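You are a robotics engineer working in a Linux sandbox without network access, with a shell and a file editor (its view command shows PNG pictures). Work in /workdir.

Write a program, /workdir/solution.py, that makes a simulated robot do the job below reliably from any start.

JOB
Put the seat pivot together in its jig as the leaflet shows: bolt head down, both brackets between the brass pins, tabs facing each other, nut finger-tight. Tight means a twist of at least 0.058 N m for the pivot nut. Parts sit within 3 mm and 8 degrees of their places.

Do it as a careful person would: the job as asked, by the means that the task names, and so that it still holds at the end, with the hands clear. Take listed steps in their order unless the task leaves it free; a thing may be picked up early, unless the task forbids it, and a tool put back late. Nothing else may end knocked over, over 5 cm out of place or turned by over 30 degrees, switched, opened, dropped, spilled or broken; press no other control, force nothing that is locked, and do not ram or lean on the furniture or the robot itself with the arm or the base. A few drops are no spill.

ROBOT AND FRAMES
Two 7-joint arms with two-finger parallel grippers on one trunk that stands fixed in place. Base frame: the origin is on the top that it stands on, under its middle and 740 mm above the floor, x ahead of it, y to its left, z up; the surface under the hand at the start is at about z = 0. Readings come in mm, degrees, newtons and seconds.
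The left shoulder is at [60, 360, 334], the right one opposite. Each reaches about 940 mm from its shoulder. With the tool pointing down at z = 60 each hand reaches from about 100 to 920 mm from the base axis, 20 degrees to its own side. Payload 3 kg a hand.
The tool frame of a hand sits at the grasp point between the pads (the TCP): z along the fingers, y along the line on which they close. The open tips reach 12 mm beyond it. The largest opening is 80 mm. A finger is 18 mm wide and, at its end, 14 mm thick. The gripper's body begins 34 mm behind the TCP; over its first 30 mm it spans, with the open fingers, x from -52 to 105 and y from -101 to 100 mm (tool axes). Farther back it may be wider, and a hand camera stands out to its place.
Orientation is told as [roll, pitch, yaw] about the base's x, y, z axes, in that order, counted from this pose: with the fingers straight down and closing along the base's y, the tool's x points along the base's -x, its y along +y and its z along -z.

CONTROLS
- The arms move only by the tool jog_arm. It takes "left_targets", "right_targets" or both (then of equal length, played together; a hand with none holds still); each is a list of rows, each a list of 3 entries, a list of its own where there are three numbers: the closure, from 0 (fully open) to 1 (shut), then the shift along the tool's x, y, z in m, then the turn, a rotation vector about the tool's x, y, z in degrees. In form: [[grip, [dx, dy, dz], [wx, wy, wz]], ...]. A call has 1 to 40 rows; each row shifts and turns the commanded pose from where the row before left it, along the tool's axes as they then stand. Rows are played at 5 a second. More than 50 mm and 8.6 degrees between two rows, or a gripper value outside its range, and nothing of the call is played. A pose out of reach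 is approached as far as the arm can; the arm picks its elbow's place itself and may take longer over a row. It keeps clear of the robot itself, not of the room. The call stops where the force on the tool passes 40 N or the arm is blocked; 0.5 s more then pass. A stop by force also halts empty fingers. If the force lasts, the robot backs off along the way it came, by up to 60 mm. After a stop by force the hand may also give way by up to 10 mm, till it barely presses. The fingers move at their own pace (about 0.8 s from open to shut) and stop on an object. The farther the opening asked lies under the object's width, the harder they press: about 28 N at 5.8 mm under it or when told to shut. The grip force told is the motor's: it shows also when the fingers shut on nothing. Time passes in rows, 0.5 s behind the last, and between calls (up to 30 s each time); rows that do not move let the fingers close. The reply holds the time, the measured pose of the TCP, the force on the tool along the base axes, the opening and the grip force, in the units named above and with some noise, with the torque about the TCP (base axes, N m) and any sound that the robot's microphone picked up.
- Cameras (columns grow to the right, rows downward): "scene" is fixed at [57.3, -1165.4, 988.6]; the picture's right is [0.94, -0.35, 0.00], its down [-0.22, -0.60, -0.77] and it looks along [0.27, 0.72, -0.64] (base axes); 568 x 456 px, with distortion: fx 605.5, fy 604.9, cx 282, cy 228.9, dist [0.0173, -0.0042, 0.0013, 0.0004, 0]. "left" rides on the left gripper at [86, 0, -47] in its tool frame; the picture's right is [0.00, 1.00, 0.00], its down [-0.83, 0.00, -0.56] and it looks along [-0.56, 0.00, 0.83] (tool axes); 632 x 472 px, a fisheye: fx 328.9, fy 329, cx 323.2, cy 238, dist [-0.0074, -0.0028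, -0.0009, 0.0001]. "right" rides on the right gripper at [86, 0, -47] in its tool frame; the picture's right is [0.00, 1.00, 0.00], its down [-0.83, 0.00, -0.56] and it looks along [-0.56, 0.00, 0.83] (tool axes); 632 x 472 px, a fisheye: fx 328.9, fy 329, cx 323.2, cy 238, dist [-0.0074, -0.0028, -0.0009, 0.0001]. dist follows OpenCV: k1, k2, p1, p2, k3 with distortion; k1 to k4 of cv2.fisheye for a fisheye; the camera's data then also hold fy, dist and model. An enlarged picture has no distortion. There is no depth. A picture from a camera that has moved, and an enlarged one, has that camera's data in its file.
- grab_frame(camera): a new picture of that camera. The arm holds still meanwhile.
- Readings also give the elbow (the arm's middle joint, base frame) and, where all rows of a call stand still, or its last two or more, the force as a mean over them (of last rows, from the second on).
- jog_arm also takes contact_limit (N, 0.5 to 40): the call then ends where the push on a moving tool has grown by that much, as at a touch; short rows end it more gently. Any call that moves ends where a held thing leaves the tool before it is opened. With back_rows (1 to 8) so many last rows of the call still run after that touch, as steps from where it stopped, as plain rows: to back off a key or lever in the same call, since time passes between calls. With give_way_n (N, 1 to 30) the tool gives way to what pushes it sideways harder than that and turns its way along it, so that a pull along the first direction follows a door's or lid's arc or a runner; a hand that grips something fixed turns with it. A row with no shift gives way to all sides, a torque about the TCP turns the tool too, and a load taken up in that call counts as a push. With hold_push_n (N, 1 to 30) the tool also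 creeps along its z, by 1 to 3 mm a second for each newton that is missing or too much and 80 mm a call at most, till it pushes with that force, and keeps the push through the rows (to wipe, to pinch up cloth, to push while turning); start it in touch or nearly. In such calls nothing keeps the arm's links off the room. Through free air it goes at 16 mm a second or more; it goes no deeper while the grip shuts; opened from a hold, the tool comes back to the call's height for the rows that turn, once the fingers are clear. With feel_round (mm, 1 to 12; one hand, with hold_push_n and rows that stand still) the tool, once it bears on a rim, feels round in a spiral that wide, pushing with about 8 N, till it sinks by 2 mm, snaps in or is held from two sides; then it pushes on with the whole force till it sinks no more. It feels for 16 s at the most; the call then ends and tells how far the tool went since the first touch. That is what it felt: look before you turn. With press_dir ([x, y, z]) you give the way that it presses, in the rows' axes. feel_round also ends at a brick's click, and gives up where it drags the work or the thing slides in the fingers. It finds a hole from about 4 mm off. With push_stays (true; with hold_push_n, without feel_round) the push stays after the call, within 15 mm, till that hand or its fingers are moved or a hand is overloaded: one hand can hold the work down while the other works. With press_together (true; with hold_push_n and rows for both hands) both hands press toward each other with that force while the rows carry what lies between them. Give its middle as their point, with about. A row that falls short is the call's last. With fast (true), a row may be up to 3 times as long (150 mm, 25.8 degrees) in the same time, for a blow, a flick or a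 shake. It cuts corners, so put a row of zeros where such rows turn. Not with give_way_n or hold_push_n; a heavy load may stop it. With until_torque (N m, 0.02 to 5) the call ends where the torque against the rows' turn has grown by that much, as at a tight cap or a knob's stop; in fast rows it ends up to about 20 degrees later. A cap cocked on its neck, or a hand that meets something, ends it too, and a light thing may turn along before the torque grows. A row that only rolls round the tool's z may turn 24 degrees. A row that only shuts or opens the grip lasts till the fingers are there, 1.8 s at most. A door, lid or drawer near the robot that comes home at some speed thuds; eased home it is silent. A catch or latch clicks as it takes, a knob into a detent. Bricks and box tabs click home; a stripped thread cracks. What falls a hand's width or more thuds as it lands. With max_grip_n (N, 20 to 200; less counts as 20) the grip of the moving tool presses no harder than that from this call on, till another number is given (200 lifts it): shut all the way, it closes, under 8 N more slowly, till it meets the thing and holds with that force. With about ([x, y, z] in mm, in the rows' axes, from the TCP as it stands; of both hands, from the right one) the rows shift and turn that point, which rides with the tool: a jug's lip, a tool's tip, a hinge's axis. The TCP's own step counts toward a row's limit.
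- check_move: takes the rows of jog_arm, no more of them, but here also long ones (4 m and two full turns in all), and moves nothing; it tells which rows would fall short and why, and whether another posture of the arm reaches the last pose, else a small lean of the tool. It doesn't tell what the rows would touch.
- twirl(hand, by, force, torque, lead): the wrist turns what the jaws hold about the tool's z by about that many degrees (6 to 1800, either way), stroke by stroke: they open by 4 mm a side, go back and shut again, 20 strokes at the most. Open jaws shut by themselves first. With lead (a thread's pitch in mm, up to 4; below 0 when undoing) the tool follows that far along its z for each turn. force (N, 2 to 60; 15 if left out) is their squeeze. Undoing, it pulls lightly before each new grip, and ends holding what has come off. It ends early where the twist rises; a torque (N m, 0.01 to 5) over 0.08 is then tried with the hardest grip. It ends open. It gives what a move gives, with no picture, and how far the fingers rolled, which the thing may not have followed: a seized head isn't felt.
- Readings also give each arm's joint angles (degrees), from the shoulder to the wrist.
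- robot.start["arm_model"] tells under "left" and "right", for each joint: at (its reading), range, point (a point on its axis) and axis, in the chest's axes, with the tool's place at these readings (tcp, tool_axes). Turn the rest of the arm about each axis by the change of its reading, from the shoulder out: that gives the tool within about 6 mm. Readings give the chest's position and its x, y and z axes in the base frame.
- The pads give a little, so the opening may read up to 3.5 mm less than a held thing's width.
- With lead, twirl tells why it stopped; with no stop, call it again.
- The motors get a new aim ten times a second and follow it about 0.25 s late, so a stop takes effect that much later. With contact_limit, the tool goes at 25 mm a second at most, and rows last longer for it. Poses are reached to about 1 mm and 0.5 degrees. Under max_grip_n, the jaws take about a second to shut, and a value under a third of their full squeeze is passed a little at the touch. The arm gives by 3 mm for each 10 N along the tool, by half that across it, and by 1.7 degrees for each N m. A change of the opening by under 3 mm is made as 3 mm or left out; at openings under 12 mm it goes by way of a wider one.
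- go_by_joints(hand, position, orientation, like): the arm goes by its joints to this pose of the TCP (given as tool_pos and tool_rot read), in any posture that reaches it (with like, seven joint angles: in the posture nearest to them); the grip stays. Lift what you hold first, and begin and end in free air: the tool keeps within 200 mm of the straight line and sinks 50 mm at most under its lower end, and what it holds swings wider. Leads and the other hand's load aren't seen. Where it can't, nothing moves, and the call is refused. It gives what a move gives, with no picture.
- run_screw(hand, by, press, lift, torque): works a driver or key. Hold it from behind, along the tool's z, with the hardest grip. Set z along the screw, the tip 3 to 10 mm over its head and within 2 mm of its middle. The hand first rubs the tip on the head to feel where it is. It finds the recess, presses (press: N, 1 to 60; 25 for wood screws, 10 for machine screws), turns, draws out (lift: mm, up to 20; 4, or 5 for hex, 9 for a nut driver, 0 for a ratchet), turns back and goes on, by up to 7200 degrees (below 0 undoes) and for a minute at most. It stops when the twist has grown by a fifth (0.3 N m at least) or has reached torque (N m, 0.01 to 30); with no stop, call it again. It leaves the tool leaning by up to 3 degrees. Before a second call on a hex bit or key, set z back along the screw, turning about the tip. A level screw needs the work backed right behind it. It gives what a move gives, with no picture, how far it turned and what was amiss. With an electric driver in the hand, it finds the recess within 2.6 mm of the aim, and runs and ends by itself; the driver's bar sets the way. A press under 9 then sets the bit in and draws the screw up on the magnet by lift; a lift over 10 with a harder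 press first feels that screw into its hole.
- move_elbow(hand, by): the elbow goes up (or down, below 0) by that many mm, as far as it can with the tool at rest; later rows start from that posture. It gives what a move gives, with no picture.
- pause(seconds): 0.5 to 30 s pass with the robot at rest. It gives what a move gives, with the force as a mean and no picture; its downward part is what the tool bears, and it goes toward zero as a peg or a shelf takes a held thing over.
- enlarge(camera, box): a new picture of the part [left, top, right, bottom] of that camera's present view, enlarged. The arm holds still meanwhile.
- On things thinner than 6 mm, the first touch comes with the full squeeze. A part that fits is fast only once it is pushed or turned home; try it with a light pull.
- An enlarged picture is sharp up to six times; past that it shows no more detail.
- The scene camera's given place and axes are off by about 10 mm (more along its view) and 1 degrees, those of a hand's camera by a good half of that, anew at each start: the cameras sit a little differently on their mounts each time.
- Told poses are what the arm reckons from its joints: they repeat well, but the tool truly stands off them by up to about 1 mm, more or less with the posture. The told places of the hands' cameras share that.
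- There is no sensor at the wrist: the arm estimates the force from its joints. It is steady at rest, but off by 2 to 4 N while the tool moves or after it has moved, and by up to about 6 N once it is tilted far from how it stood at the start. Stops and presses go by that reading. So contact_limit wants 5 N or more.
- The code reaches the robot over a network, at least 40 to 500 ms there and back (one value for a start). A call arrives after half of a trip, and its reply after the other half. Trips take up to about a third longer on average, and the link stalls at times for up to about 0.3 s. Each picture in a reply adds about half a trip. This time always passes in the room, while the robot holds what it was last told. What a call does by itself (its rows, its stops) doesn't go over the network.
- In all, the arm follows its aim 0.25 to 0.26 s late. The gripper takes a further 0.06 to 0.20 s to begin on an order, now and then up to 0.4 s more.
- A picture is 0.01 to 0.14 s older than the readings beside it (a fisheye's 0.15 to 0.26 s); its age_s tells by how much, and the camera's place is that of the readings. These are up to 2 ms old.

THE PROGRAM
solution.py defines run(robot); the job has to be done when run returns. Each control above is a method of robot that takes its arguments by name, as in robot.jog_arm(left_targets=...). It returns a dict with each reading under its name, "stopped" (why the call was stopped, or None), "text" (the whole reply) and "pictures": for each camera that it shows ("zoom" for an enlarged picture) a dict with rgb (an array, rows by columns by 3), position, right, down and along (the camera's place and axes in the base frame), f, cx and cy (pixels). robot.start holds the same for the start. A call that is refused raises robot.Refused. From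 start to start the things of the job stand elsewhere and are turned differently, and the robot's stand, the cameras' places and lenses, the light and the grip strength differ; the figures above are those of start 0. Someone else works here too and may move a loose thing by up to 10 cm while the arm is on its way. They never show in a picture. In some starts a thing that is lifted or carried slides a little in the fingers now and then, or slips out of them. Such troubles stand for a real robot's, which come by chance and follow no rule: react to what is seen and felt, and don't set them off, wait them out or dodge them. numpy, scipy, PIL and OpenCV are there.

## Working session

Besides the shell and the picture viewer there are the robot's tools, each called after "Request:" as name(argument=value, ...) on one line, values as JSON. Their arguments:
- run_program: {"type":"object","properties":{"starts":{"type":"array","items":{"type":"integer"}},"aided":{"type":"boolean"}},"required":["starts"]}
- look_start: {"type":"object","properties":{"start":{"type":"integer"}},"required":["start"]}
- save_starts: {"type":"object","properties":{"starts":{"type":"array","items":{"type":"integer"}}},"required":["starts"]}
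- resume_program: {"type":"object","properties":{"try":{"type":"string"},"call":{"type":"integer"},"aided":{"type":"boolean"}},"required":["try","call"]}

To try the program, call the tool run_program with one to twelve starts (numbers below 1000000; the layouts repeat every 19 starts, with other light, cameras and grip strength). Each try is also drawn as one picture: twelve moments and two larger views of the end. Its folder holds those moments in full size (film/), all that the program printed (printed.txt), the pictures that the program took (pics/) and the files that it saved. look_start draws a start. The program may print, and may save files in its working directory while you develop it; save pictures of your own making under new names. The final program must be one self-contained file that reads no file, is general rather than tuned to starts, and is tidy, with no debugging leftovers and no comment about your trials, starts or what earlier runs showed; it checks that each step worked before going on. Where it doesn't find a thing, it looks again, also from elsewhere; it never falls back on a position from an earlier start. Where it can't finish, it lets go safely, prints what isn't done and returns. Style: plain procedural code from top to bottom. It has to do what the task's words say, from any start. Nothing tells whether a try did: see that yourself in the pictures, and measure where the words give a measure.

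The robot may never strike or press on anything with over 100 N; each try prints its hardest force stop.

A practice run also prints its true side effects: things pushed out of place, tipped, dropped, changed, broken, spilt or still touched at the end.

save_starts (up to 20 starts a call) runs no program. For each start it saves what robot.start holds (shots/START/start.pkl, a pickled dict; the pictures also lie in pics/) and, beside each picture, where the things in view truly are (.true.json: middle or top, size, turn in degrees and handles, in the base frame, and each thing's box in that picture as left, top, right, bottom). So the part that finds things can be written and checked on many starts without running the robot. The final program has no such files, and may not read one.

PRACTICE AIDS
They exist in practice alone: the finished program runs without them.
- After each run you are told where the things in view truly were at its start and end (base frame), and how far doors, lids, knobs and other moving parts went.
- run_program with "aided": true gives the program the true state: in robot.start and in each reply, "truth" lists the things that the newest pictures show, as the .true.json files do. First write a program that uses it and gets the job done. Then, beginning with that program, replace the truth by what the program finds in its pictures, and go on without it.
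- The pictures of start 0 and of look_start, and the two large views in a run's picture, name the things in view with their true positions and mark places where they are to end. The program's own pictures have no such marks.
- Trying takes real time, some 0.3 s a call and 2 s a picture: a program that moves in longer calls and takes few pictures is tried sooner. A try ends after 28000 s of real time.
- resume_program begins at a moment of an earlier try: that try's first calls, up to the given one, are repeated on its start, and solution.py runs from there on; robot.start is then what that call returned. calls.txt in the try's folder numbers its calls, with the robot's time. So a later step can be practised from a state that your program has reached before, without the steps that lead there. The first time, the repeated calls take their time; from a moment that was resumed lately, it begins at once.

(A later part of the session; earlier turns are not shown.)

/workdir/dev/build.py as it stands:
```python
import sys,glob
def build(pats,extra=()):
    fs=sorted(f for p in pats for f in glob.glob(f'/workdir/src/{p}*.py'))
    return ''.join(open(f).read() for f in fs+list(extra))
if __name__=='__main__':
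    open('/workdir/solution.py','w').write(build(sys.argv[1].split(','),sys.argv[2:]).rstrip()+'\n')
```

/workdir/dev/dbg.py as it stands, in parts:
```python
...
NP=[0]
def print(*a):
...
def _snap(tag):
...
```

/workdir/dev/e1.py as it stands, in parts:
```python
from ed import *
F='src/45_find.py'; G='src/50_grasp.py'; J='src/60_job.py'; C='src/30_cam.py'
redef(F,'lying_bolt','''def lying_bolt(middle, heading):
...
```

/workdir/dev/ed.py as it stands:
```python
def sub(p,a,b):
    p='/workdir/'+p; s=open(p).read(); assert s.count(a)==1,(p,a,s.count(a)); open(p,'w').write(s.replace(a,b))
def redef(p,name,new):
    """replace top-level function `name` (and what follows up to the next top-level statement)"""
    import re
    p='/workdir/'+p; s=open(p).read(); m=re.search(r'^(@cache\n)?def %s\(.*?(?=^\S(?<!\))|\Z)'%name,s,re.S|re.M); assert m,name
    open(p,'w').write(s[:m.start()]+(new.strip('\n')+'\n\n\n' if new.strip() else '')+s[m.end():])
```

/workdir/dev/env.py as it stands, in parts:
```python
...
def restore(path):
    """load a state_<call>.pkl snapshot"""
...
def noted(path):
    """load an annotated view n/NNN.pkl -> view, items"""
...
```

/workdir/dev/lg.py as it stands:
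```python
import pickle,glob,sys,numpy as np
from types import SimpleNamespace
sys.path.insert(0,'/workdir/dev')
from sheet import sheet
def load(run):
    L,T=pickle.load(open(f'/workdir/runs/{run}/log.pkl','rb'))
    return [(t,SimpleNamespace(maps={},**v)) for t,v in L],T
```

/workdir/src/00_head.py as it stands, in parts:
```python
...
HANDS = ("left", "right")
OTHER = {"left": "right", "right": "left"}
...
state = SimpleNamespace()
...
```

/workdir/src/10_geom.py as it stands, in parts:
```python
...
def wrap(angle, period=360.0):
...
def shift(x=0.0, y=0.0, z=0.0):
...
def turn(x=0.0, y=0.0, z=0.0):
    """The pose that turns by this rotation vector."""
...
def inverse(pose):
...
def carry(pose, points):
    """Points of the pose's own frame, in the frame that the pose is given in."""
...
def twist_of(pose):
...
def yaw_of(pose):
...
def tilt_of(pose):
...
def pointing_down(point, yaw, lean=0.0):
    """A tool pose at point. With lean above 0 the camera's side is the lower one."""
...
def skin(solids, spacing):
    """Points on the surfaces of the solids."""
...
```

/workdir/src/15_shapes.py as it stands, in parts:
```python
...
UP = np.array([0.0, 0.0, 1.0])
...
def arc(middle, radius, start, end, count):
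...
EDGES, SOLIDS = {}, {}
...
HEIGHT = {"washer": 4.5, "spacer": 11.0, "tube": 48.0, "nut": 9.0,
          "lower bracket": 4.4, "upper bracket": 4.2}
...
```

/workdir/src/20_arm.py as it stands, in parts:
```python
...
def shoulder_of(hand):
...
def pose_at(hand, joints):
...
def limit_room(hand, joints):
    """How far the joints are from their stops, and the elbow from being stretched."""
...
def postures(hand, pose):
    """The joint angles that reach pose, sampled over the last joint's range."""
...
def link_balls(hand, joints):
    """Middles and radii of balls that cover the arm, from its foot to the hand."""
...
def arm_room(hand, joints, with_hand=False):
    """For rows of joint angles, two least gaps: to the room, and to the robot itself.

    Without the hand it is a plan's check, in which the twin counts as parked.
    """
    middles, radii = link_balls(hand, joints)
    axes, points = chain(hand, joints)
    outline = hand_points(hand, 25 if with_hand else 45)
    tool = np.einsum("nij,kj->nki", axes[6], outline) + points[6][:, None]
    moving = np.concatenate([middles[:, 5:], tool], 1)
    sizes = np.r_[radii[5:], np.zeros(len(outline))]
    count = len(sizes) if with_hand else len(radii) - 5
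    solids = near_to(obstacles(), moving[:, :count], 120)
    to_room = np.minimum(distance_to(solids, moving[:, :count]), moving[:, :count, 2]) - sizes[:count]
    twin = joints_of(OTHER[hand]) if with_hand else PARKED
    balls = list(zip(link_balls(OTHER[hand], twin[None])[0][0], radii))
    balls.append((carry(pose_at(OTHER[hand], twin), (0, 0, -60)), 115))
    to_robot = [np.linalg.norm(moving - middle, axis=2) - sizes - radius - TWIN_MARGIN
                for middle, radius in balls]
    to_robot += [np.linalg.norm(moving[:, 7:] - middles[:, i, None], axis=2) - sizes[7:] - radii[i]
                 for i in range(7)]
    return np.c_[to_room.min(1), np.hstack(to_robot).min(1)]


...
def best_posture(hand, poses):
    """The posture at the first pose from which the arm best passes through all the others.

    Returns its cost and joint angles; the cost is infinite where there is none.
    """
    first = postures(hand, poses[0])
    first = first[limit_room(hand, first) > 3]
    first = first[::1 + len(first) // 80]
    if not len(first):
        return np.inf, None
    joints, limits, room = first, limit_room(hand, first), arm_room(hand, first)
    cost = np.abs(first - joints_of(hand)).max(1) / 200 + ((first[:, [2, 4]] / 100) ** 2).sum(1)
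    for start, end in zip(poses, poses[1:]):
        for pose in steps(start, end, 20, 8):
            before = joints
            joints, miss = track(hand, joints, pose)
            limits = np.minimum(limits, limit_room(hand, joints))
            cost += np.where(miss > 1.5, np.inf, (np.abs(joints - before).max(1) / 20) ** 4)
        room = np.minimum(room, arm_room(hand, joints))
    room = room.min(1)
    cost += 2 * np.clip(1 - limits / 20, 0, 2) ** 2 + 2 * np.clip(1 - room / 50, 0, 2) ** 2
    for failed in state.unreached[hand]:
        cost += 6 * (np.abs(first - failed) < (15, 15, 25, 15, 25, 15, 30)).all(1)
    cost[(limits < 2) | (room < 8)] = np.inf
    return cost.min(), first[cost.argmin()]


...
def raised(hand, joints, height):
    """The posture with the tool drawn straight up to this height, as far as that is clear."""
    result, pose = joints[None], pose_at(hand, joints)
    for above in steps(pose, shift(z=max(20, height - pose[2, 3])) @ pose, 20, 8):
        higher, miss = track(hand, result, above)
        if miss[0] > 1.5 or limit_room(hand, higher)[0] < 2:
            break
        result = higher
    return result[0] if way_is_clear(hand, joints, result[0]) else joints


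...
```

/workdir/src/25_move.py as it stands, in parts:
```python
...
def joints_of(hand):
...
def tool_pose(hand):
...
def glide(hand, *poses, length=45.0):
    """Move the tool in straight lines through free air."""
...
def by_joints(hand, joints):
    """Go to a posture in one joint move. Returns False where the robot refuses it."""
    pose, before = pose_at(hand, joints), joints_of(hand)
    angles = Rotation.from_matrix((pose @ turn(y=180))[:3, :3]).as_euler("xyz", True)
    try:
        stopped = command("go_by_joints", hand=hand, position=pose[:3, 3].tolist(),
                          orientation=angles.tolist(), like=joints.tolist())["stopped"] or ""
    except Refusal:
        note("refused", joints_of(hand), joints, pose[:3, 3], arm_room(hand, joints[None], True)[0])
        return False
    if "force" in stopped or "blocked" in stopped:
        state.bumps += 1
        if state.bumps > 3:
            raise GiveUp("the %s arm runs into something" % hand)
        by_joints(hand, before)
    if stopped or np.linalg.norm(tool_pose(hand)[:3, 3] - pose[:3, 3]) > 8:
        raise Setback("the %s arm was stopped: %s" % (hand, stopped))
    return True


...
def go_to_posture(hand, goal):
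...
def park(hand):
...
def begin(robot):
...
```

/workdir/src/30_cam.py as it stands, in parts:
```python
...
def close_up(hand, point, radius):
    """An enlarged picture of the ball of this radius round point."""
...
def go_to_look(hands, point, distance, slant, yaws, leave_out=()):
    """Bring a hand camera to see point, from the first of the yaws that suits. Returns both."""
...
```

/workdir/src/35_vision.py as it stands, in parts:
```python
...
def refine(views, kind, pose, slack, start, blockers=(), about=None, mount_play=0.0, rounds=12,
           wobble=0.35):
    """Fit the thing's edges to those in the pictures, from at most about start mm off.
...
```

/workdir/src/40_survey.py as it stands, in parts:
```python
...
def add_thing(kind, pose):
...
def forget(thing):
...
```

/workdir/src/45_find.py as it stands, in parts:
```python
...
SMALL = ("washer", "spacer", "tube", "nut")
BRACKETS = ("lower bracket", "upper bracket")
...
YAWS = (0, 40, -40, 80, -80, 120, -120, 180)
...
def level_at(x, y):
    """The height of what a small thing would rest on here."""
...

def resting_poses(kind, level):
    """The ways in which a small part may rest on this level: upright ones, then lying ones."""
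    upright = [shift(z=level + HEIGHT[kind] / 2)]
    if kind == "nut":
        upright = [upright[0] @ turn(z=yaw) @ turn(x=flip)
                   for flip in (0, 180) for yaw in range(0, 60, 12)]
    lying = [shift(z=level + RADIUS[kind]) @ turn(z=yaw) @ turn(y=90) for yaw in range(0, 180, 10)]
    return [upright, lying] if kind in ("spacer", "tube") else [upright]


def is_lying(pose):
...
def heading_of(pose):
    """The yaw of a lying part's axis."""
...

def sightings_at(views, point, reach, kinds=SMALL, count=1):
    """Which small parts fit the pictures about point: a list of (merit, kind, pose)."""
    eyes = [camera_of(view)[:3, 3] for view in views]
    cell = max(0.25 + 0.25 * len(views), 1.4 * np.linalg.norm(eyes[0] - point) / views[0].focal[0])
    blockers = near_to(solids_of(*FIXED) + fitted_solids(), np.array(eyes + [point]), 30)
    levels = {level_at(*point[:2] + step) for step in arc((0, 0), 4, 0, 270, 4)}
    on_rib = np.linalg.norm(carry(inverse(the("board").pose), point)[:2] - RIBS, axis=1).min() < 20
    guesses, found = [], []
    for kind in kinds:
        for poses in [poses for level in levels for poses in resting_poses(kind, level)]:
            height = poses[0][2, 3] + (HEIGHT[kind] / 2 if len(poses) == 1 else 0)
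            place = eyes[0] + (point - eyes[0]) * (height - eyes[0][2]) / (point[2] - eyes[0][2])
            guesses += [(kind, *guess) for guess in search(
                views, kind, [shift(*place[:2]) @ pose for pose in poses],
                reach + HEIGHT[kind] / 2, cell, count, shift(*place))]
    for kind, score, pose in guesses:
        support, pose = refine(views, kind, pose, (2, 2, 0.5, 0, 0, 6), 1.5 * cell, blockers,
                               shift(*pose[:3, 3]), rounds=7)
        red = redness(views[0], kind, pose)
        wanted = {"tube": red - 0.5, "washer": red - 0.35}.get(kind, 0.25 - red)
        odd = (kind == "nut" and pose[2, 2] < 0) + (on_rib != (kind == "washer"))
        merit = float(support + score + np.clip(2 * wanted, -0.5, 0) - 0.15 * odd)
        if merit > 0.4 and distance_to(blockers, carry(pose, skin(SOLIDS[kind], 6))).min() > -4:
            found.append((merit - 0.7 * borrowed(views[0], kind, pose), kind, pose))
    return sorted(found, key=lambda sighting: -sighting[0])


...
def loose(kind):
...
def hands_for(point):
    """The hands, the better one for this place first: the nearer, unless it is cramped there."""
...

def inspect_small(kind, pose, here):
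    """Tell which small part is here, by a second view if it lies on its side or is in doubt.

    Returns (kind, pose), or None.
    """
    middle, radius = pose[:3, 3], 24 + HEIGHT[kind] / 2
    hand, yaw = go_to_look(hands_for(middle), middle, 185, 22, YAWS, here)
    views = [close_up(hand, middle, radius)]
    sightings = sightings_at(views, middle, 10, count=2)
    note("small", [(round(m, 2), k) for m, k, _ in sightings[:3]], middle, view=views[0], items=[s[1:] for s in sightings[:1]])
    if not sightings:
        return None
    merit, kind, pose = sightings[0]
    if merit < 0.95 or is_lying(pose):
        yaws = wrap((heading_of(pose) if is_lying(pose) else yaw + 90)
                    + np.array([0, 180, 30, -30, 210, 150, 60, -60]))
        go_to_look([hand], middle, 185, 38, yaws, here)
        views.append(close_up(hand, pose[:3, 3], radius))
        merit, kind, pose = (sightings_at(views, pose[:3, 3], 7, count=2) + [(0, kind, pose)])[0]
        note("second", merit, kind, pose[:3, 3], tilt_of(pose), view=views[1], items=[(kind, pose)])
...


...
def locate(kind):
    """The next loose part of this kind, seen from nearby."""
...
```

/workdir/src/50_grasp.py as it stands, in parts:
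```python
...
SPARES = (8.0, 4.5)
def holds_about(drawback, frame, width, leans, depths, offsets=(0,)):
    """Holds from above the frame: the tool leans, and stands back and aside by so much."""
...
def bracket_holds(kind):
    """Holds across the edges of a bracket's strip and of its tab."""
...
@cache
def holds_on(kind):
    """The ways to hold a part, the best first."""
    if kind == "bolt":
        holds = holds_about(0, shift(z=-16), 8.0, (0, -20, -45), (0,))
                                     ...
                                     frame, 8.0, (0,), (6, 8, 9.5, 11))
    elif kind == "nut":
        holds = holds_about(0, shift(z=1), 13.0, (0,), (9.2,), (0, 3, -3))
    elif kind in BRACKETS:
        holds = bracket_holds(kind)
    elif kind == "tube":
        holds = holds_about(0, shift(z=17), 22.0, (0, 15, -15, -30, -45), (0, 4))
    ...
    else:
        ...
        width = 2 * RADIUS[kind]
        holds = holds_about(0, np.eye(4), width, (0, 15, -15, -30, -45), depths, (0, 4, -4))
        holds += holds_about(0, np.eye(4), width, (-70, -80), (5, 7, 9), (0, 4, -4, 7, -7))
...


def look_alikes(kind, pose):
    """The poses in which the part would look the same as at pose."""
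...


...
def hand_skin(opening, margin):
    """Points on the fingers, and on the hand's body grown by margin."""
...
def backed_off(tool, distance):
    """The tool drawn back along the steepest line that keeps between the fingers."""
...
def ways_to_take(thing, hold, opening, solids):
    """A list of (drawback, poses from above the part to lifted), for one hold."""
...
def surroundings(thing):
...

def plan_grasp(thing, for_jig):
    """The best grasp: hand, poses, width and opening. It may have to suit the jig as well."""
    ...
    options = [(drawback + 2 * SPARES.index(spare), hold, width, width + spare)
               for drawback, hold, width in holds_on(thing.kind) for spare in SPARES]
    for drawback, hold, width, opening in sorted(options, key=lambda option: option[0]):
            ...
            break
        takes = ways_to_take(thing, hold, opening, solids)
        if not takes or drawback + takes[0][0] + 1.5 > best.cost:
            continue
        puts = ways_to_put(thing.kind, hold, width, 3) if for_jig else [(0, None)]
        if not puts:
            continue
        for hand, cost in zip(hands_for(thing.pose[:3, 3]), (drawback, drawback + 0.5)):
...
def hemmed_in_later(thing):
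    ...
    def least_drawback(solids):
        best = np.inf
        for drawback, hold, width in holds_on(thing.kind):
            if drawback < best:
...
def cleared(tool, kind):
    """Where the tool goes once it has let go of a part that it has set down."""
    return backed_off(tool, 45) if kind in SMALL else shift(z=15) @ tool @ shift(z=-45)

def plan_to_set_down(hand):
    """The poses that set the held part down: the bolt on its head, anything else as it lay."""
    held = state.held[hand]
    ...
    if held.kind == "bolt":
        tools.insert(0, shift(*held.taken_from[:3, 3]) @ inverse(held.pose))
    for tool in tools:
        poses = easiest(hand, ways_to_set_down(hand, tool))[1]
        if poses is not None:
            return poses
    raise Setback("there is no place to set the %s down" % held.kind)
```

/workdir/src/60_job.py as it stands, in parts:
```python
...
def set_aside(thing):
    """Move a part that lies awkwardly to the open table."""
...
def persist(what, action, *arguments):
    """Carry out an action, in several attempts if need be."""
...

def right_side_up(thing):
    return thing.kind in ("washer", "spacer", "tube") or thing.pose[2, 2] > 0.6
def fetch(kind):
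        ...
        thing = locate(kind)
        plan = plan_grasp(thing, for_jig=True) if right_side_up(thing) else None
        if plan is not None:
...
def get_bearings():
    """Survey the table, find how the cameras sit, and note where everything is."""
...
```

```bash
cd /workdir && cat > dev/e_near.py <<'E'
import pickle
def note(*a,**k): pass
def run(robot):
    begin(robot); out=[]
    for hand in HANDS:
        raised = shift(z=max(0, 430 - tool_pose(hand)[2, 3])) @ tool_pose(hand)
        glide(hand, raised, shift(x=min(0, 430 - raised[0, 3])) @ raised)
    for hand,home in (('right',[5,-10,0,135,0,55,0.]),('left',[45,5,0,115,0,60,0.])):
        if hand=='left': by_joints('left',np.array([-60,-15,0,125,0,70,-20.]))
        park(OTHER[hand]); go_to_posture(hand,np.array(home))
        for lean in (0,15,25,-15,-30,-45):
            for yaw in range(-180,180,30):
                T=pointing_down((181,-322,14),yaw,lean)
                way=inverse(tool_pose(hand))@T
                try: r=robot.check_move(**{hand+'_targets':[[0.5,(way[:3,3]/1000).tolist(),twist_of(way).tolist()]]})
                except robot.Refused as e: r={'text':'REF '+str(e)}
                out.append((hand,lean,yaw,{k:v for k,v in r.items() if k!='pictures'})); pickle.dump(out,open('out.pkl','wb'))
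E
python3 dev/build.py 0,1,2,3 dev/e_near.py
```

```text
(no output)
```

Request:
run_program(starts=[15], aided=true)

```text
start 15: the program ran to its end; ended at 36 s after 155 calls; force stops 0; side effects: none; picture: runs/032_start15/film.png
truly, at the start (base frame, mm): pivot bolt middle [280.0, 138.0, 58.0], turned -122.0 degrees; lower hinge bracket middle [372.0, -399.0, 36.0], turned -76.0 degrees; leather pivot washer middle [242.0, 163.0, 18.0], turned -122.0 degrees; pivot spacer middle [181.0, -322.0, 6.0], turned -70.0 degrees; pivot tube middle [251.0, 239.0, 24.0], turned 134.0 degrees; pivot spacer middle [234.0, -112.0, 6.0], turned 153.0 degrees; leather pivot washer middle [212.0, 116.0, 18.0], turned -122.0 degrees; upper hinge bracket middle [386.0, -583.0, 5.0], turned -121.0 degrees; pivot nut middle [214.0, 26.0, 13.0], turned -122.0 degrees; leaflet middle [524.0, -85.0, 133.0], turned -89.0 degrees
truly, at the end (base frame, mm): pivot bolt middle [280.0, 138.0, 58.0], turned -122.0 degrees; lower hinge bracket middle [372.0, -399.0, 36.0], turned -76.0 degrees; leather pivot washer middle [242.0, 163.0, 18.0], turned -122.0 degrees; pivot spacer middle [181.0, -322.0, 6.0], turned -70.0 degrees; pivot tube middle [251.0, 239.0, 24.0], turned 134.0 degrees; pivot spacer middle [234.0, -112.0, 6.0], turned 153.0 degrees; leather pivot washer middle [212.0, 116.0, 18.0], turned -122.0 degrees; upper hinge bracket middle [386.0, -583.0, 5.0], turned -121.0 degrees; pivot nut middle [214.0, 26.0, 13.0], turned -122.0 degrees; leaflet middle [524.0, -85.0, 133.0], turned -89.0 degrees; hardware board middle [223.0, 85.0, 15.0], turned -122.0 degrees
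```

```bash
cd /workdir && python3 - <<'E'
import pickle,re,collections
o=pickle.load(open('runs/032_start15/out.pkl','rb'))
print(o[0][3].keys())
c=collections.OrderedDict()
for h,l,y,r in o:
    k=re.sub(r'-?[\d.]+','#',r['text']); c.setdefault(k,[]).append((h[0],l,y,r['text']))
for k,v in c.items(): print(len(v),v[0][3][:520].replace('\n',' | '),'\n   ',' '.join('%s%d/%d'%x[:3] for x in v[:45]))
E
```

```text
dict_keys(['stopped', 'text', 'right hand would fall short', 'truth'])
27 right hand would fall short: row 1 (row 1: the arm would meet the robot's body; short by 179.0 mm and 69.0 degrees; no clear posture reaches the last pose from here) 
    r0/-180 r0/-150 r0/-120 r0/120 r15/-120 r15/-90 r15/-60 r15/-30 r15/120 r15/150 r25/-90 r25/-60 r25/-30 r25/60 r25/90 r25/150 r-15/-150 r-15/-90 r-15/-60 r-15/-30 r-15/0 r-15/30 r-15/150 r-30/-180 r-45/-60 r-45/90 r-45/150
29 right hand would fall short: row 1 (row 1: joint 4 at its end (1 is at the shoulder); short by 179.0 mm and 38.0 degrees; no clear posture reaches the last pose from here) 
    r0/-90 r0/-60 r0/-30 r0/0 r0/30 r0/60 r0/90 r0/150 r15/0 r15/30 r15/60 r15/90 r25/0 r25/30 r25/120 r-15/-180 r-15/-120 r-15/60 r-15/90 r-15/120 r-30/-150 r-30/-120 r-30/-90 r-30/-60 r-30/120 r-45/-180 r-45/-150 r-45/-120 r-45/-90
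12 right hand would fall short: row 1 (row 1: the arm would meet the robot's body; short by 119.0 mm and 46.0 degrees; no clear posture reaches the last pose from here; it does with the tool turned by [-20.0, 21.0, 5.0] degrees about the base axes) 
    r15/-180 r15/-150 r25/-150 r25/-120 r-30/-30 r-30/0 r-30/30 r-30/60 r-45/-30 r-45/0 r-45/30 r-45/60
1 right hand would fall short: row 1 (row 1: joint 4, 7 at its end (1 is at the shoulder); short by 36.0 mm and 13.0 degrees; no clear posture reaches the last pose from here; it does with the tool turned by [-10.0, 11.0, 4.0] degrees about the base axes) 
    r25/-180
3 right hand would fall short: row 1 (row 1: joint 2, 4 at its end (1 is at the shoulder); short by 104.0 mm and 20.0 degrees; no clear posture reaches the last pose from here) 
    r-30/90 r-30/150 r-45/120
48 left hand would fall short: row 1 (row 1: the arm would meet the robot's body; short by 45.0 mm and 12.0 degrees; no clear posture reaches the last pose from here) 
    l0/-180 l0/-150 l0/-120 l0/-90 l0/-60 l0/-30 l0/0 l0/30 l0/60 l0/120 l0/150 l15/-120 l15/-90 l15/-60 l15/-30 l15/0 l15/30 l15/60 l15/120 l15/150 l25/-90 l25/-60 l25/-30 l25/0 l25/30 l25/60 l25/120 l25/150 l-15/-180 l-15/-120 l-15/-90 l-15/-60 l-15/-30 l-15/0 l-15/30 l-15/60 l-15/120 l-15/150 l-30/-90 l-30/-60 l-30/-30 l-30/90 l-30/120 l-30/150 l-45/-60
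13 left hand would fall short: row 1 (row 1: the arm would meet the other arm; short by 93.0 mm and 25.0 degrees; no clear posture reaches the last pose from here) 
    l0/90 l15/90 l25/90 l-15/-150 l-15/90 l-30/-180 l-30/-150 l-30/-120 l-45/-180 l-45/-150 l-45/-120 l-45/-90 l-45/150
11 left hand would fall short: row 1 (row 1: the arm would meet the robot's body; short by 29.0 mm and 8.0 degrees; no clear posture reaches the last pose from here; it does with the tool turned by [-20.0, 21.0, 5.0] degrees about the base axes) 
    l15/-180 l15/-150 l25/-180 l25/-150 l25/-120 l-30/0 l-30/30 l-30/60 l-45/0 l-45/30 l-45/60
```

```bash
cd /workdir && python3 - <<'E'
s=open('dev/e_near.py').read()
s=s[:s.index('        for lean in')]+'''        for lean,yaws,h in ((0,(-163,),14),(15,(-163,),14),(24,(-185,-170,-163,-155,-140),16),(-47,(-45,-30,-15,17,50,65,80),15)):
            for yaw in yaws:
                lo,hi=-8,56
                for _ in range(5):
                    m=(lo+hi)/2
                    T=pointing_down((181+m*.954,-322+m*.3,h),yaw,lean)
                    way=inverse(tool_pose(hand))@T
                    r=robot.check_move(**{hand+'_targets':[[0.5,(way[:3,3]/1000).tolist(),twist_of(way).tolist()]]})['text']
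                    if 'no clear posture' in r: lo=m
                    else: hi=m; good=r
                out.append((hand,lean,yaw,hi,good if hi<56 else '')); pickle.dump(out,open('out.pkl','wb'))
'''
open('dev/e_near.py','w').write(s)
E
python3 dev/build.py 0,1,2,3 dev/e_near.py
```

```text
(no output)
```

Request:
run_program(starts=[15], aided=true)

```text
start 15: the program ran to its end; ended at 36 s after 151 calls; force stops 0; side effects: none; picture: runs/033_start15/film.png
truly, at the start (base frame, mm): pivot bolt middle [280.0, 138.0, 58.0], turned -122.0 degrees; lower hinge bracket middle [372.0, -399.0, 36.0], turned -76.0 degrees; leather pivot washer middle [242.0, 163.0, 18.0], turned -122.0 degrees; pivot spacer middle [181.0, -322.0, 6.0], turned -70.0 degrees; pivot tube middle [251.0, 239.0, 24.0], turned 134.0 degrees; pivot spacer middle [234.0, -112.0, 6.0], turned 153.0 degrees; leather pivot washer middle [212.0, 116.0, 18.0], turned -122.0 degrees; upper hinge bracket middle [386.0, -583.0, 5.0], turned -121.0 degrees; pivot nut middle [214.0, 26.0, 13.0], turned -122.0 degrees; leaflet middle [524.0, -85.0, 133.0], turned -89.0 degrees
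truly, at the end (base frame, mm): pivot bolt middle [280.0, 138.0, 58.0], turned -122.0 degrees; lower hinge bracket middle [372.0, -399.0, 36.0], turned -76.0 degrees; leather pivot washer middle [242.0, 163.0, 18.0], turned -122.0 degrees; pivot spacer middle [181.0, -322.0, 6.0], turned -70.0 degrees; pivot tube middle [251.0, 239.0, 24.0], turned 134.0 degrees; pivot spacer middle [234.0, -112.0, 6.0], turned 153.0 degrees; leather pivot washer middle [212.0, 116.0, 18.0], turned -122.0 degrees; upper hinge bracket middle [386.0, -583.0, 5.0], turned -121.0 degrees; pivot nut middle [214.0, 26.0, 13.0], turned -122.0 degrees; leaflet middle [524.0, -85.0, 133.0], turned -89.0 degrees; hardware board middle [223.0, 85.0, 15.0], turned -122.0 degrees
```

```bash
cd /workdir && python3 - <<'E'
import pickle,glob
o=pickle.load(open(sorted(glob.glob('runs/*_start15/out.pkl'))[-1],'rb'))
print([x[:4] for x in o]); print(o[4][4]); print(o[18][4])
E
```

```text
[('right', 0, -163, 30.0), ('right', 15, -163, 16.0), ('right', 24, -185, 10.0), ('right', 24, -170, 8.0), ('right', 24, -163, 6.0), ('right', 24, -155, 8.0), ('right', 24, -140, 10.0), ('right', -47, -45, 28.0), ('right', -47, -30, 6.0), ('right', -47, -15, 8.0), ('right', -47, 17, 6.0), ('right', -47, 50, 8.0), ('right', -47, 65, 10.0), ('right', -47, 80, 34.0), ('left', 0, -163, 28.0), ('left', 15, -163, 14.0), ('left', 24, -185, 8.0), ('left', 24, -170, 4.0), ('left', 24, -163, 6.0), ('left', 24, -155, 6.0), ('left', 24, -140, 8.0), ('left', -47, -45, 56), ('left', -47, -30, 56), ('left', -47, -15, 8.0), ('left', -47, 17, 6.0), ('left', -47, 50, 6.0), ('left', -47, 65, 8.0), ('left', -47, 80, 34.0)]
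right hand would fall short: row 1 (row 1: joint 4, 7 at its end (1 is at the shoulder); short by 34.0 mm and 12.0 degrees; another posture of the arm reaches the last pose)
every row is in reach
```

```bash
cd /workdir; grep -h " refused \|PRINT\|jogged" runs/030_start12/notes.txt | sed 's/\.[0-9]*//g; s/  */ /g' | cut -c1-150 | awk 'NR%2==1' | head -24; grep -h " refused " runs/030_start{8,22}/notes.txt | sed 's/\.[0-9]*//g; s/  */ /g' | cut -c1-150 | awk 'NR%3==1'
```

```text
c95 177s PRINT Setback with the bolt: the right hand did not get there: stopped in row 6 (right hand): the held thing left the tool; the commanded pos
c412 670s refused [45 11 -9 87 8 82 54] [ 82 53 -20 39 16 89 109] [ 274 -383 330 ] [69 4]
c414 674s refused [ 73 42 -18 51 14 87 95] [ 82 53 -20 39 16 89 109] [ 274 -383 330 ] [69 4]
c417 679s PRINT Trying another view: the left hand did not get there: None
c421 689s refused [54 32 7 64 -5 84 27] [70 52 9 40 -7 86 36] [ 274 -387 311] [299 15]
c422 690s refused [61 42 9 53 -7 84 32] [66 47 8 46 -6 85 33] [ 316 -361 333] [306 54]
c425 698s refused [ 28 0 16 81 -9 104 59] [69 51 9 43 -7 85 76] [ 274 -385 311] [299 -14]
c427 701s refused [60 40 10 51 -7 90 72] [69 51 9 43 -7 85 76] [ 274 -385 311] [299 -14]
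c430 706s PRINT Trying another view: the left hand did not get there: None
c430 706s refused [ 47 61 65 43 -53 95 87] [ 54 61 44 41 -25 92 80] [ 260 -371 264] [250 -17]
c430 706s PRINT Trying another view: the left arm may not go there
c430 706s refused [ 47 61 65 43 -53 95 87] [ 53 56 41 51 -33 81 85] [ 274 -385 260 ] [248 -15]
c432 709s PRINT Trying another view: the left hand did not get there: None
c434 711s PRINT Trying another view: the left hand did not get there: None
c436 713s PRINT Trying another view: the left hand did not get there: None
c438 715s PRINT Trying another view: the left hand did not get there: None
c438 715s refused [ 47 62 65 45 -53 94 88] [ 50 62 65 39 -53 97 86] [ 293 -370 339] [323 12]
c446 725s PRINT Trying another view: no clear way for the left arm
c507 876s refused [ 37 13 5 87 -1 79 -58] [ 71 57 2 38 -2 84 -117] [ 301 -390 274] [262 44]
c509 880s refused [ 62 46 4 50 -3 83 -102] [ 71 57 2 38 -2 84 -117] [ 301 -390 274] [262 44]
c511 883s jogged [-12 4 35 -1 -30 3 7]
c511 883s refused [ 58 61 38 36 -33 88 -109] [ 64 59 20 44 -17 79 -113 ] [ 281 -397 219 ] [199 46]
c513 886s jogged [-16 5 34 -0 -31 3 10 ]
c126 214s refused [64 61 8 53 19 58 98] [67 55 7 59 -6 65 25 ] [ 297 -381 156] [113 29]
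c129 220s refused [66 56 9 58 -5 65 34] [67 55 7 59 -6 65 25 ] [ 297 -381 156] [113 29]
c137 263s refused [ 90 -3 -23 147 135 -30 -40] [ 55 31 8 108 94 21 11] [366 261 149] [ 81 152]
c138 265s refused [ 89 5 -23 138 129 -18 -31] [ 67 20 -2 121 108 4 -6] [376 159 173] [116 174]
c195 354s refused [61 42 11 53 -8 84 69] [66 47 10 47 -7 85 73] [ 305 -365 330 ] [285 20]
c405 715s refused [ 56 41 17 54 0 102 34] [ 64 52 18 41 0 107 38] [ 216 -319 310] [295 -31]
```

```bash
cd /workdir/dev && cat > e.py <<'E'
from ed import *
A='src/20_arm.py'
sub(A,'''    balls = list(zip(link_balls(OTHER[hand], twin[None])[0][0], radii))
''','''    balls = list(zip(link_balls(OTHER[hand], twin[None])[0][0], radii))[1:]
''')
sub(A,'''                 for i in range(7)]
''','''                 for i in range(1, 7)]
    for foot in (shoulder_of(each) - 280 * UP for each in HANDS):
        to_robot.append(np.linalg.norm(moving - foot, axis=2) - sizes - 91)
        to_robot.append(np.linalg.norm(points[6] - foot, axis=1, keepdims=True) - 131)
''')
sub(A,'''    room = room.min(1)
    cost += 2 * np.clip(1 - limits / 20, 0, 2) ** 2 + 2 * np.clip(1 - room / 50, 0, 2) ** 2
''','''    cost += 2 * np.clip(1 - limits / 20, 0, 2) ** 2 + np.clip(1 - room / (50, 60), 0, 2) ** 2 @ (2, 4)
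''')
sub(A,'cost[(limits < 2) | (room < 8)] = np.inf','cost[(limits < 2) | (room.min(1) < 8)] = np.inf')
sub(A,'''    result, pose = joints[None], pose_at(hand, joints)
''','''    result, pose = joints[None], pose_at(hand, joints)
    wanted = np.minimum(arm_room(hand, result, with_hand=True) - 3, (30, 40))
''')
sub(A,'''        if miss[0] > 1.5 or limit_room(hand, higher)[0] < 2:
''','''        if (miss[0] > 1.5 or limit_room(hand, higher)[0] < 2
                or (arm_room(hand, higher, with_hand=True) < wanted).any()):
''')
M='src/25_move.py'
sub(M,'''    except Refusal:
        note("refused", joints_of(hand), joints, pose[:3, 3], arm_room(hand, joints[None], True)[0])''','''    except Refusal as refusal:
        note("refused", hand, joints.round(), pose[:3, 3].round(), arm_room(hand, joints[None], True)[0].round(), str(refusal)[26:200])''')

F='src/45_find.py'
redef(F,'resting_poses','''def resting_poses(kind, level, leaning):
    """Groups of the poses in which a small part may rest on this level, or lean on something."""
    tilts = {"nut": (0, 104, 180), "washer": (0,)}.get(kind, (0, 90))
    if leaning:
        tilts = range(15, 170 if kind == "nut" else 80, 15)
    groups = []
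    for tilt in tilts:
        yaws = range(0, 180, 10) if tilt == 90 and not leaning else range(0, 360, 18)
        if tilt % 180 == 0:
            yaws = range(0, 60, 12) if kind == "nut" else (0,)
        height = level - carry(turn(y=tilt), skin(SOLIDS[kind], 2))[:, 2].min()
        groups.append([shift(z=height) @ turn(z=yaw) @ turn(y=tilt) @ turn(z=30) for yaw in yaws])
    return groups
''')
sub(F,'def sightings_at(views, point, reach, kinds=SMALL, count=1):','def sightings_at(views, point, reach, kinds=SMALL, count=1, leaning=False):')
sub(F,'''    levels = {level_at(*point[:2] + step) for step in arc((0, 0), 4, 0, 270, 4)}
''','''    levels = {level_at(*point[:2] + step) for step in arc((0, 0), 12 if leaning else 4, 0, 270, 4)}
    slack = (2, 2, 2, 10, 10, 10) if leaning else (2, 2, 0.5, 0, 0, 6)
''')
sub(F,'for poses in resting_poses(kind, level)]:','for poses in resting_poses(kind, level, leaning)]:')
sub(F,'''        support, pose = refine(views, kind, pose, (2, 2, 0.5, 0, 0, 6), 1.5 * cell, blockers,
                               shift(*pose[:3, 3]), rounds=7)
''','''        support, pose = refine(views, kind, pose, slack, 1.5 * cell, blockers, shift(*pose[:3, 3]),
                               rounds=11 if leaning else 7)
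''')
sub(F,'''odd = (kind == "nut" and pose[2, 2] < 0) + (on_rib != (kind == "washer"))''','''odd = (kind == "nut" and pose[2, 2] < 0.6 or leaning) + (on_rib != (kind == "washer"))''')
redef(F,'inspect_small','''def small_part_at(views, point, reach):
    """The small part that best fits close views of point, as (merit, kind, pose)."""
    sightings = sightings_at(views, point, reach, count=2) + [(0, "spacer", shift(*point))]
    if sightings[0][0] < 0.9:
        sightings += sightings_at(views, point, reach, leaning=True)
    merit, kind, pose = max(sightings, key=lambda sighting: sighting[0])
    note("small", len(views), [(round(m, 2), k, round(tilt_of(p))) for m, k, p in sorted(sightings, key=lambda s: -s[0])[:3]], pose[:3, 3], view=views[-1], items=[(kind, pose)])
    return merit, kind, pose


def inspect_small(kind, pose, here):
    """Tell which small part is here, by a second view unless it plainly stands upright.

    Returns (kind, pose), or None.
    """
    middle, radius = pose[:3, 3], 24 + HEIGHT[kind] / 2
    hand, yaw = go_to_look(hands_for(middle), middle, 185, 22, YAWS, here)
    views = [close_up(hand, middle, radius)]
    merit, kind, pose = small_part_at(views, middle, 10)
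    if merit > 0.4 and (merit < (0.95 if kind == "washer" else 1.02) or tilt_of(pose) > 5):
        yaws = wrap((heading_of(pose) if is_lying(pose) else yaw + 90)
                    + np.array([0, 180, 30, -30, 210, 150, 60, -60]))
        go_to_look([hand], middle, 185, 38, yaws, here)
        views.append(close_up(hand, pose[:3, 3], radius))
        merit, kind, pose = small_part_at(views, pose[:3, 3], 7)
    return (kind, pose) if merit > 0.68 else None
''')

G='src/50_grasp.py'
sub(G,'''def holds_on(kind):
    """The ways to hold a part, the best first."""
''','''def holds_on(kind, for_jig):
    """The ways to hold a part, the best first; more of them if it is only to be moved."""
''')
sub(G,'''    elif kind == "nut":
        holds = holds_about(0, shift(z=1), 13.0, (0,), (9.2,), (0, 3, -3))
    elif kind in BRACKETS:
        holds = bracket_holds(kind)
''','''    elif kind == "nut" and for_jig:
        holds = holds_about(0, shift(z=1), 13.0, (0,), (9.2,), (0, 3, -3))
    elif kind == "nut":
        holds = holds_about(0, np.eye(4), 14.5, (0, 22, -45, -60, -75, -90), (6, 8.5, 10.5, 12.5), (0, 4, -4))
    elif kind in BRACKETS:
        holds = bracket_holds(kind)
        if not for_jig:
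            mirrored = bracket_holds(BRACKETS[kind == BRACKETS[0]])
            holds += [(drawback, np.diag([1, 1, -1, 1]) @ hold @ np.diag([1, -1, 1, 1]), width)
                      for drawback, hold, width in mirrored]
''')
sub(G,'holds = holds_about(0, np.eye(4), width, (0, 15, -15, -30, -45), depths, (0, 4, -4))','holds = holds_about(0, np.eye(4), width, (0, 15, -15, 23, -30, -45), depths, (0, 4.5, -4.5))')
sub(G,'''def look_alikes(kind, pose):''','''def right_side_up(kind, pose):
    return kind in ("washer", "spacer", "tube") or pose[2, 2] > 0.6


def look_alikes(kind, pose):''')
sub(G,'''    if kind == "nut":
        return [pose @ turn(z=yaw) for yaw in range(30, 390, 60)]''','''    if kind == "nut" and right_side_up(kind, pose):
        return [pose @ turn(z=yaw) for yaw in range(30, 390, 60)]''')
sub(G,'''def plan_grasp(thing, for_jig):''','''def righting_leans(kind, hold, width):
    """The leans of the tool at which a part so held can touch the table, as (the part's tilt,
    lean), the most nearly upright first."""
    leans = np.arange(-92, 50, 3)
    ups = np.array([pointing_down((0, 0, 0), 0, lean)[2, :3] for lean in leans]).T
    lowest = (carry(inverse(hold), skin(SOLIDS[kind], 4)) @ ups).min(0)
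    touches = lowest - (hand_skin(width + 8, 2) @ ups).min(0) < 2.5
    tilts = np.degrees(np.arccos(np.clip(hold[2, :3] @ ups, -1, 1)))
    return sorted(zip(tilts[touches], leans[touches])) + [(180, 0)]


def plan_grasp(thing, for_jig):''')
sub(G,'for drawback, hold, width in holds_on(thing.kind) for spare in SPARES]','for drawback, hold, width in holds_on(thing.kind, for_jig) for spare in SPARES]')
sub(G,'''        takes = ways_to_take(thing, hold, opening, solids)
        if not takes or''','''        takes = ways_to_take(thing, hold, opening, solids)
        if thing.kind != "bolt" and not right_side_up(thing.kind, thing.pose):
            takes = [(cost + righting_leans(thing.kind, inverse(thing.pose) @ poses[1], width)[0][0] / 6,
                      poses) for cost, poses in takes]
            takes.sort(key=lambda way: way[0])
        if not takes or''')
sub(G,'for drawback, hold, width in holds_on(thing.kind):','for drawback, hold, width in holds_on(thing.kind, True):')
sub(G,'''    return backed_off(tool, 45) if kind in SMALL else shift(z=15) @ tool @ shift(z=-45)''','''    if kind in SMALL:
        return backed_off(tool, 45)
    return shift(z=15) @ tool @ shift(z=-45 if kind == "bolt" else -90)''')
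sub(G,'''"""The poses that set the held part down: the bolt on its head, anything else as it lay."""''','''"""The poses that set the held part down: as it lay, or as nearly right side up as may be."""''')
sub(G,'''        tools.insert(0, shift(*held.taken_from[:3, 3]) @ inverse(held.pose))
''','''        tools.insert(0, shift(*held.taken_from[:3, 3]) @ inverse(held.pose))
    elif not right_side_up(held.kind, held.taken_from):
        tools[:0] = [pointing_down(held.taken_at[:3, 3], 0, lean) for _, lean in
                     righting_leans(held.kind, inverse(held.pose), held.width)[:8:2]]
''')
J='src/60_job.py'
redef(J,'right_side_up','')
sub(J,'if right_side_up(thing) else None','if right_side_up(kind, thing.pose) else None')
E
python3 e.py; cd ..; sed -n '/^def skin/,/^def /p;/^def pointing_down/,/^def /p' src/10_geom.py; cat > dev/t2.py <<'E'
exec(open('/workdir/dev/env.py').read())
v1,it=noted('030_start8/n/049.pkl'); v2,_=noted('030_start8/n/050.pkl')
def note(*a,**k): print(*a)
for V in ([v1],[v1,v2]):
    t0=time.time(); m,k,p=small_part_at(V,it[0][1][:3,3],10 if len(V)==1 else 7); print(time.time()-t0)
restore('030_start8/state_317.pkl'); state.things=[t for t in state.things if t.fitted or t.kind!='spacer']; t=add_thing(k,p)
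t0=time.time(); q=plan_grasp(t,True); print(q.hand,q.poses[1][:3,3],tilt_of(q.poses[1]),time.time()-t0)
restore('030_start15/state_289.pkl'); t=loose('spacer')[0]; t.pose=shift(181,-322,5.5)
t0=time.time(); q=plan_grasp(t,True); print(q.hand,q.poses[1][:3,3],tilt_of(q.poses[1]),yaw_of(q.poses[1]),best_posture(q.hand,q.poses),time.time()-t0)
E
python3 dev/t2.py
```

```text
def pointing_down(point, yaw, lean=0.0):
    """A tool pose at point. With lean above 0 the camera's side is the lower one."""
    return shift(*point) @ turn(z=yaw) @ turn(y=180 - lean)


def block(low, high, radius=0.0, pose=np.eye(4)):
def skin(solids, spacing):
    """Points on the surfaces of the solids."""
    points = [np.zeros((0, 3))]
    for frame, half, radius in solids:
        axes = [np.linspace(-h, h, int(np.ceil(2 * h / spacing)) + 1) for h in half]
        grid = np.stack(np.meshgrid(*axes), -1).reshape(-1, 3)
        grid = grid[(np.abs(grid) > half - 1e-6).any(1)]
        core = np.clip(grid[:, :2], radius - half[:2], half[:2] - radius)
        out = grid[:, :2] - core
        length = np.linalg.norm(out, axis=1, keepdims=True)
        grid[:, :2] = core + out * np.minimum(1, radius / np.maximum(length, 1e-9))
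        points.append(carry(frame, grid))
    return np.vstack(points)


small 1 [(np.float64(0.94), 'spacer', 0), (np.float64(0.64), 'spacer', 0), (np.float64(0.63), 'nut', 180)] [ 307.3 -160.4    6.7]
0.8434114456176758
small 2 [(np.float64(1.27), 'spacer', 35), (np.float64(1.17), 'spacer', 35), (np.float64(0.95), 'spacer', 35)] [ 309.3 -160.3    9.9]
4.459904193878174
grasp cost 4.515775111207864
left [ 306.1 -160.1   18.9] 159.79517389995692 7.618749141693115
grasp cost infTraceback (most recent call last):
  File "/workdir/dev/t2.py", line 9, in <module>
    t0=time.time(); q=plan_grasp(t,True); print(q.hand,q.poses[1][:3,3],tilt_of(q.poses[1]),yaw_of(q.poses[1]),best_posture(q.hand,q.poses),time.time()-t0)
                                                ^^^^^^
AttributeError: 'NoneType' object has no attribute 'hand'
```

```bash
cd /workdir && cat > dev/t3.py <<'E'
exec(open('/workdir/dev/env.py').read())
restore('030_start15/state_289.pkl'); t=loose('spacer')[0]; t.pose=shift(181,-322,5.5); sol=surroundings(t)
print(state.reading['left_finger_gap'],state.reading['right_finger_gap'])
for d,hold,w in holds_on('spacer',True):
    if round(180-tilt_of(hold))==23: print(round(d,1),hold[:3,3].round(1),len(ways_to_take(t,hold,w+8,sol)),end='; ')
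print()
for hand in HANDS:
  for off in (7,9,11):
    out=[]
    for z in (16,66):
      T=pointing_down((181+off*.954,-322+off*.3,z),-165,23)
      q=postures(hand,T); q=q[limit_room(hand,q)>3]; r=arm_room(hand,q); i=r.min(1).argmax(); out.append((r[i].round().tolist(),q[i].round().tolist()))
    print(hand,off,out)
E
python3 dev/t3.py
```

```text
26.4 12.0
0.9 [-3.1  0.   7.3] 0; 1.4 [-3.7  0.   8.7] 0; 1.8 [-7.2  0.   5.5] 0; 1.8 [1.1 0.  9. ] 0; 1.9 [-4.5  0.  10.6] 21; 2.3 [-7.9  0.   7. ] 0; 2.3 [ 0.4  0.  10.5] 21; 2.4 [-5.3  0.  12.4] 21; 2.8 [-8.6  0.   8.8] 0; 2.8 [-0.4  0.  12.3] 21; 3.3 [-9.4  0.  10.7] 21; 3.3 [-1.1  0.  14.2] 21; 
left 7 [([41.0, 8.0], [73.0, 52.0, 3.0, 88.0, 30.0, 44.0, -113.0]), ([66.0, 3.0], [-132.0, -52.0, -148.0, 92.0, -3.0, 43.0, -93.0])]
left 9 [([40.0, 10.0], [73.0, 52.0, 3.0, 88.0, 30.0, 44.0, -113.0]), ([84.0, 5.0], [72.0, 46.0, 3.0, 91.0, 29.0, 47.0, -111.0])]
left 11 [([23.0, 12.0], [-126.0, -56.0, -155.0, 89.0, 4.0, 40.0, -99.0]), ([12.0, 7.0], [-83.0, -51.0, 152.0, 88.0, 55.0, 58.0, -123.0])]
right 7 [([63.0, 8.0], [47.0, 36.0, -40.0, 158.0, -129.0, -26.0, -59.0]), ([93.0, 3.0], [52.0, 26.0, -43.0, 158.0, -149.0, -30.0, -37.0])]
right 9 [([12.0, 10.0], [0.0, 33.0, 22.0, 153.0, 154.0, -21.0, 33.0]), ([92.0, 5.0], [-137.0, -24.0, 147.0, 157.0, -157.0, -28.0, -27.0])]
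right 11 [([13.0, 12.0], [-2.0, 33.0, 25.0, 153.0, 151.0, -22.0, 37.0]), ([60.0, 7.0], [-14.0, 24.0, 36.0, 156.0, 156.0, -29.0, 31.0])]
```

```bash
cd /workdir/dev && cat > e.py <<'E'
from ed import *
A='src/20_arm.py'
sub(A,'''    for foot in (shoulder_of(each) - 280 * UP for each in HANDS):
        to_robot.append(np.linalg.norm(moving - foot, axis=2) - sizes - 91)
        to_robot.append(np.linalg.norm(points[6] - foot, axis=1, keepdims=True) - 131)
''','''    for foot in (shoulder_of(each) * (1, 1, 0) for each in HANDS):
        to_robot.append(np.linalg.norm(moving - foot - 54 * UP, axis=2) - sizes - 91)
        to_robot.append(np.linalg.norm(points[6] - foot - 15 * UP, axis=1, keepdims=True) - 126)
''')
E
python3 e.py; cd ..; cat > dev/t2.py <<'E'
exec(open('/workdir/dev/env.py').read())
restore('030_start15/state_289.pkl'); t=loose('spacer')[0]; t.pose=shift(181,-322,5.5)
t0=time.time(); q=plan_grasp(t,True); print(q.hand,q.poses[1][:3,3],tilt_of(q.poses[1]),yaw_of(q.poses[1]),best_posture(q.hand,q.poses),time.time()-t0)
restore('030_start8/state_317.pkl')
for kind,pose in (('nut',shift(300,250,4.5)@turn(x=180)),('nut',shift(300,250,7.4)@turn(z=40)@turn(y=104)),('nut',shift(300,250,7.4)@turn(z=160)@turn(y=104)),
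    ('upper bracket',shift(330,280,2)@turn(z=40)@turn(x=180)),('lower bracket',shift(330,280,2)@turn(z=140)@turn(x=180)@turn(x=-20)@turn(y=8))):
    pose=shift(z=-carry(pose,skin(SOLIDS[kind],2))[:,2].min())@pose
    t=add_thing(kind,pose); t0=time.time(); p=plan_grasp(t,False); H=inverse(t.pose)@p.poses[1]; forget(t)
    state.held[p.hand]=SimpleNamespace(kind=t.kind,width=p.width,pose=inverse(H),taken_at=p.poses[1],taken_from=t.pose)
    q=plan_to_set_down(p.hand); P=q[1]@inverse(H); print(kind,round(tilt_of(pose)),p.hand,H[:3,3].round(),'lean',round(180-tilt_of(p.poses[1])),'->',round(180-tilt_of(q[1])),q[1][:3,3].round(),'tilt',round(tilt_of(P)),round(best_posture(p.hand,q)[0],1),round(time.time()-t0)); state.held[p.hand]=None
E
python3 dev/t2.py
```

```text
grasp cost 9.440856654196866
left [ 190.4 -322.    16.2] 157.00000000000003 -7.016709298534876e-15 (np.float64(4.165129609096142), array([  75.7,   49.4,   -1.5,   83.6,   28.2,   56.8, -123. ])) 105.74234390258789
grasp cost 21.94304839364318
nut 180 right [ -5.   0. -12.] lean 22 -> 47 [299. 270.  17.] tilt 111 0.6 4
grasp cost 12.502417754049443
nut 104 right [-9. -0.  0.] lean 14 -> 47 [296. 270.  17.] tilt 43 0.6 1
grasp cost 12.093648365636263
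nut 104 right [-9. -0.  0.] lean 14 -> 47 [296. 270.  17.] tilt 43 0.6 1
grasp cost 13.539383581894013
upper bracket 180 right [ 31.  75. -15.] lean 16 -> 92 [446. 272.  72.] tilt 72 3.2 13
grasp cost 14.190906160424019
lower bracket 159 right [33. 72. 10.] lean 19 -> 92 [306. 340.  77.] tilt 72 1.9 57
```

```bash
cd /workdir && cat > dev/e_flip.py <<'E'
_rsu=right_side_up; _rl=righting_leans
def turn_until(kind,sign):
    global right_side_up,righting_leans
    right_side_up=_rsu if sign>0 else (lambda k,p: p[2,2]<-0.6)
    righting_leans=_rl if sign>0 else (lambda k,h,w: sorted((180-t,l) for t,l in _rl(k,h,w)[:-1])+[(180,0)])
    _snap('turn %s %d'%(kind,sign))
    for _ in range(4):
        thing=locate(kind); note('LOCATED',kind,thing.pose[:3,3],tilt_of(thing.pose))
        if right_side_up(kind,thing.pose): return
        set_aside(thing)
def _run(robot):
    begin(robot); get_bearings()
    for kind in (('nut','lower bracket') if 'start3' in os.getcwd() else ('upper bracket','nut')):
        for sign in (-1,1):
            NP[0]=0; persist(kind,turn_until,kind,sign)
E
python3 dev/build.py 0,1,2,3,4,5,6 dev/dbg.py dev/e_flip.py
```

```text
(no output)
```

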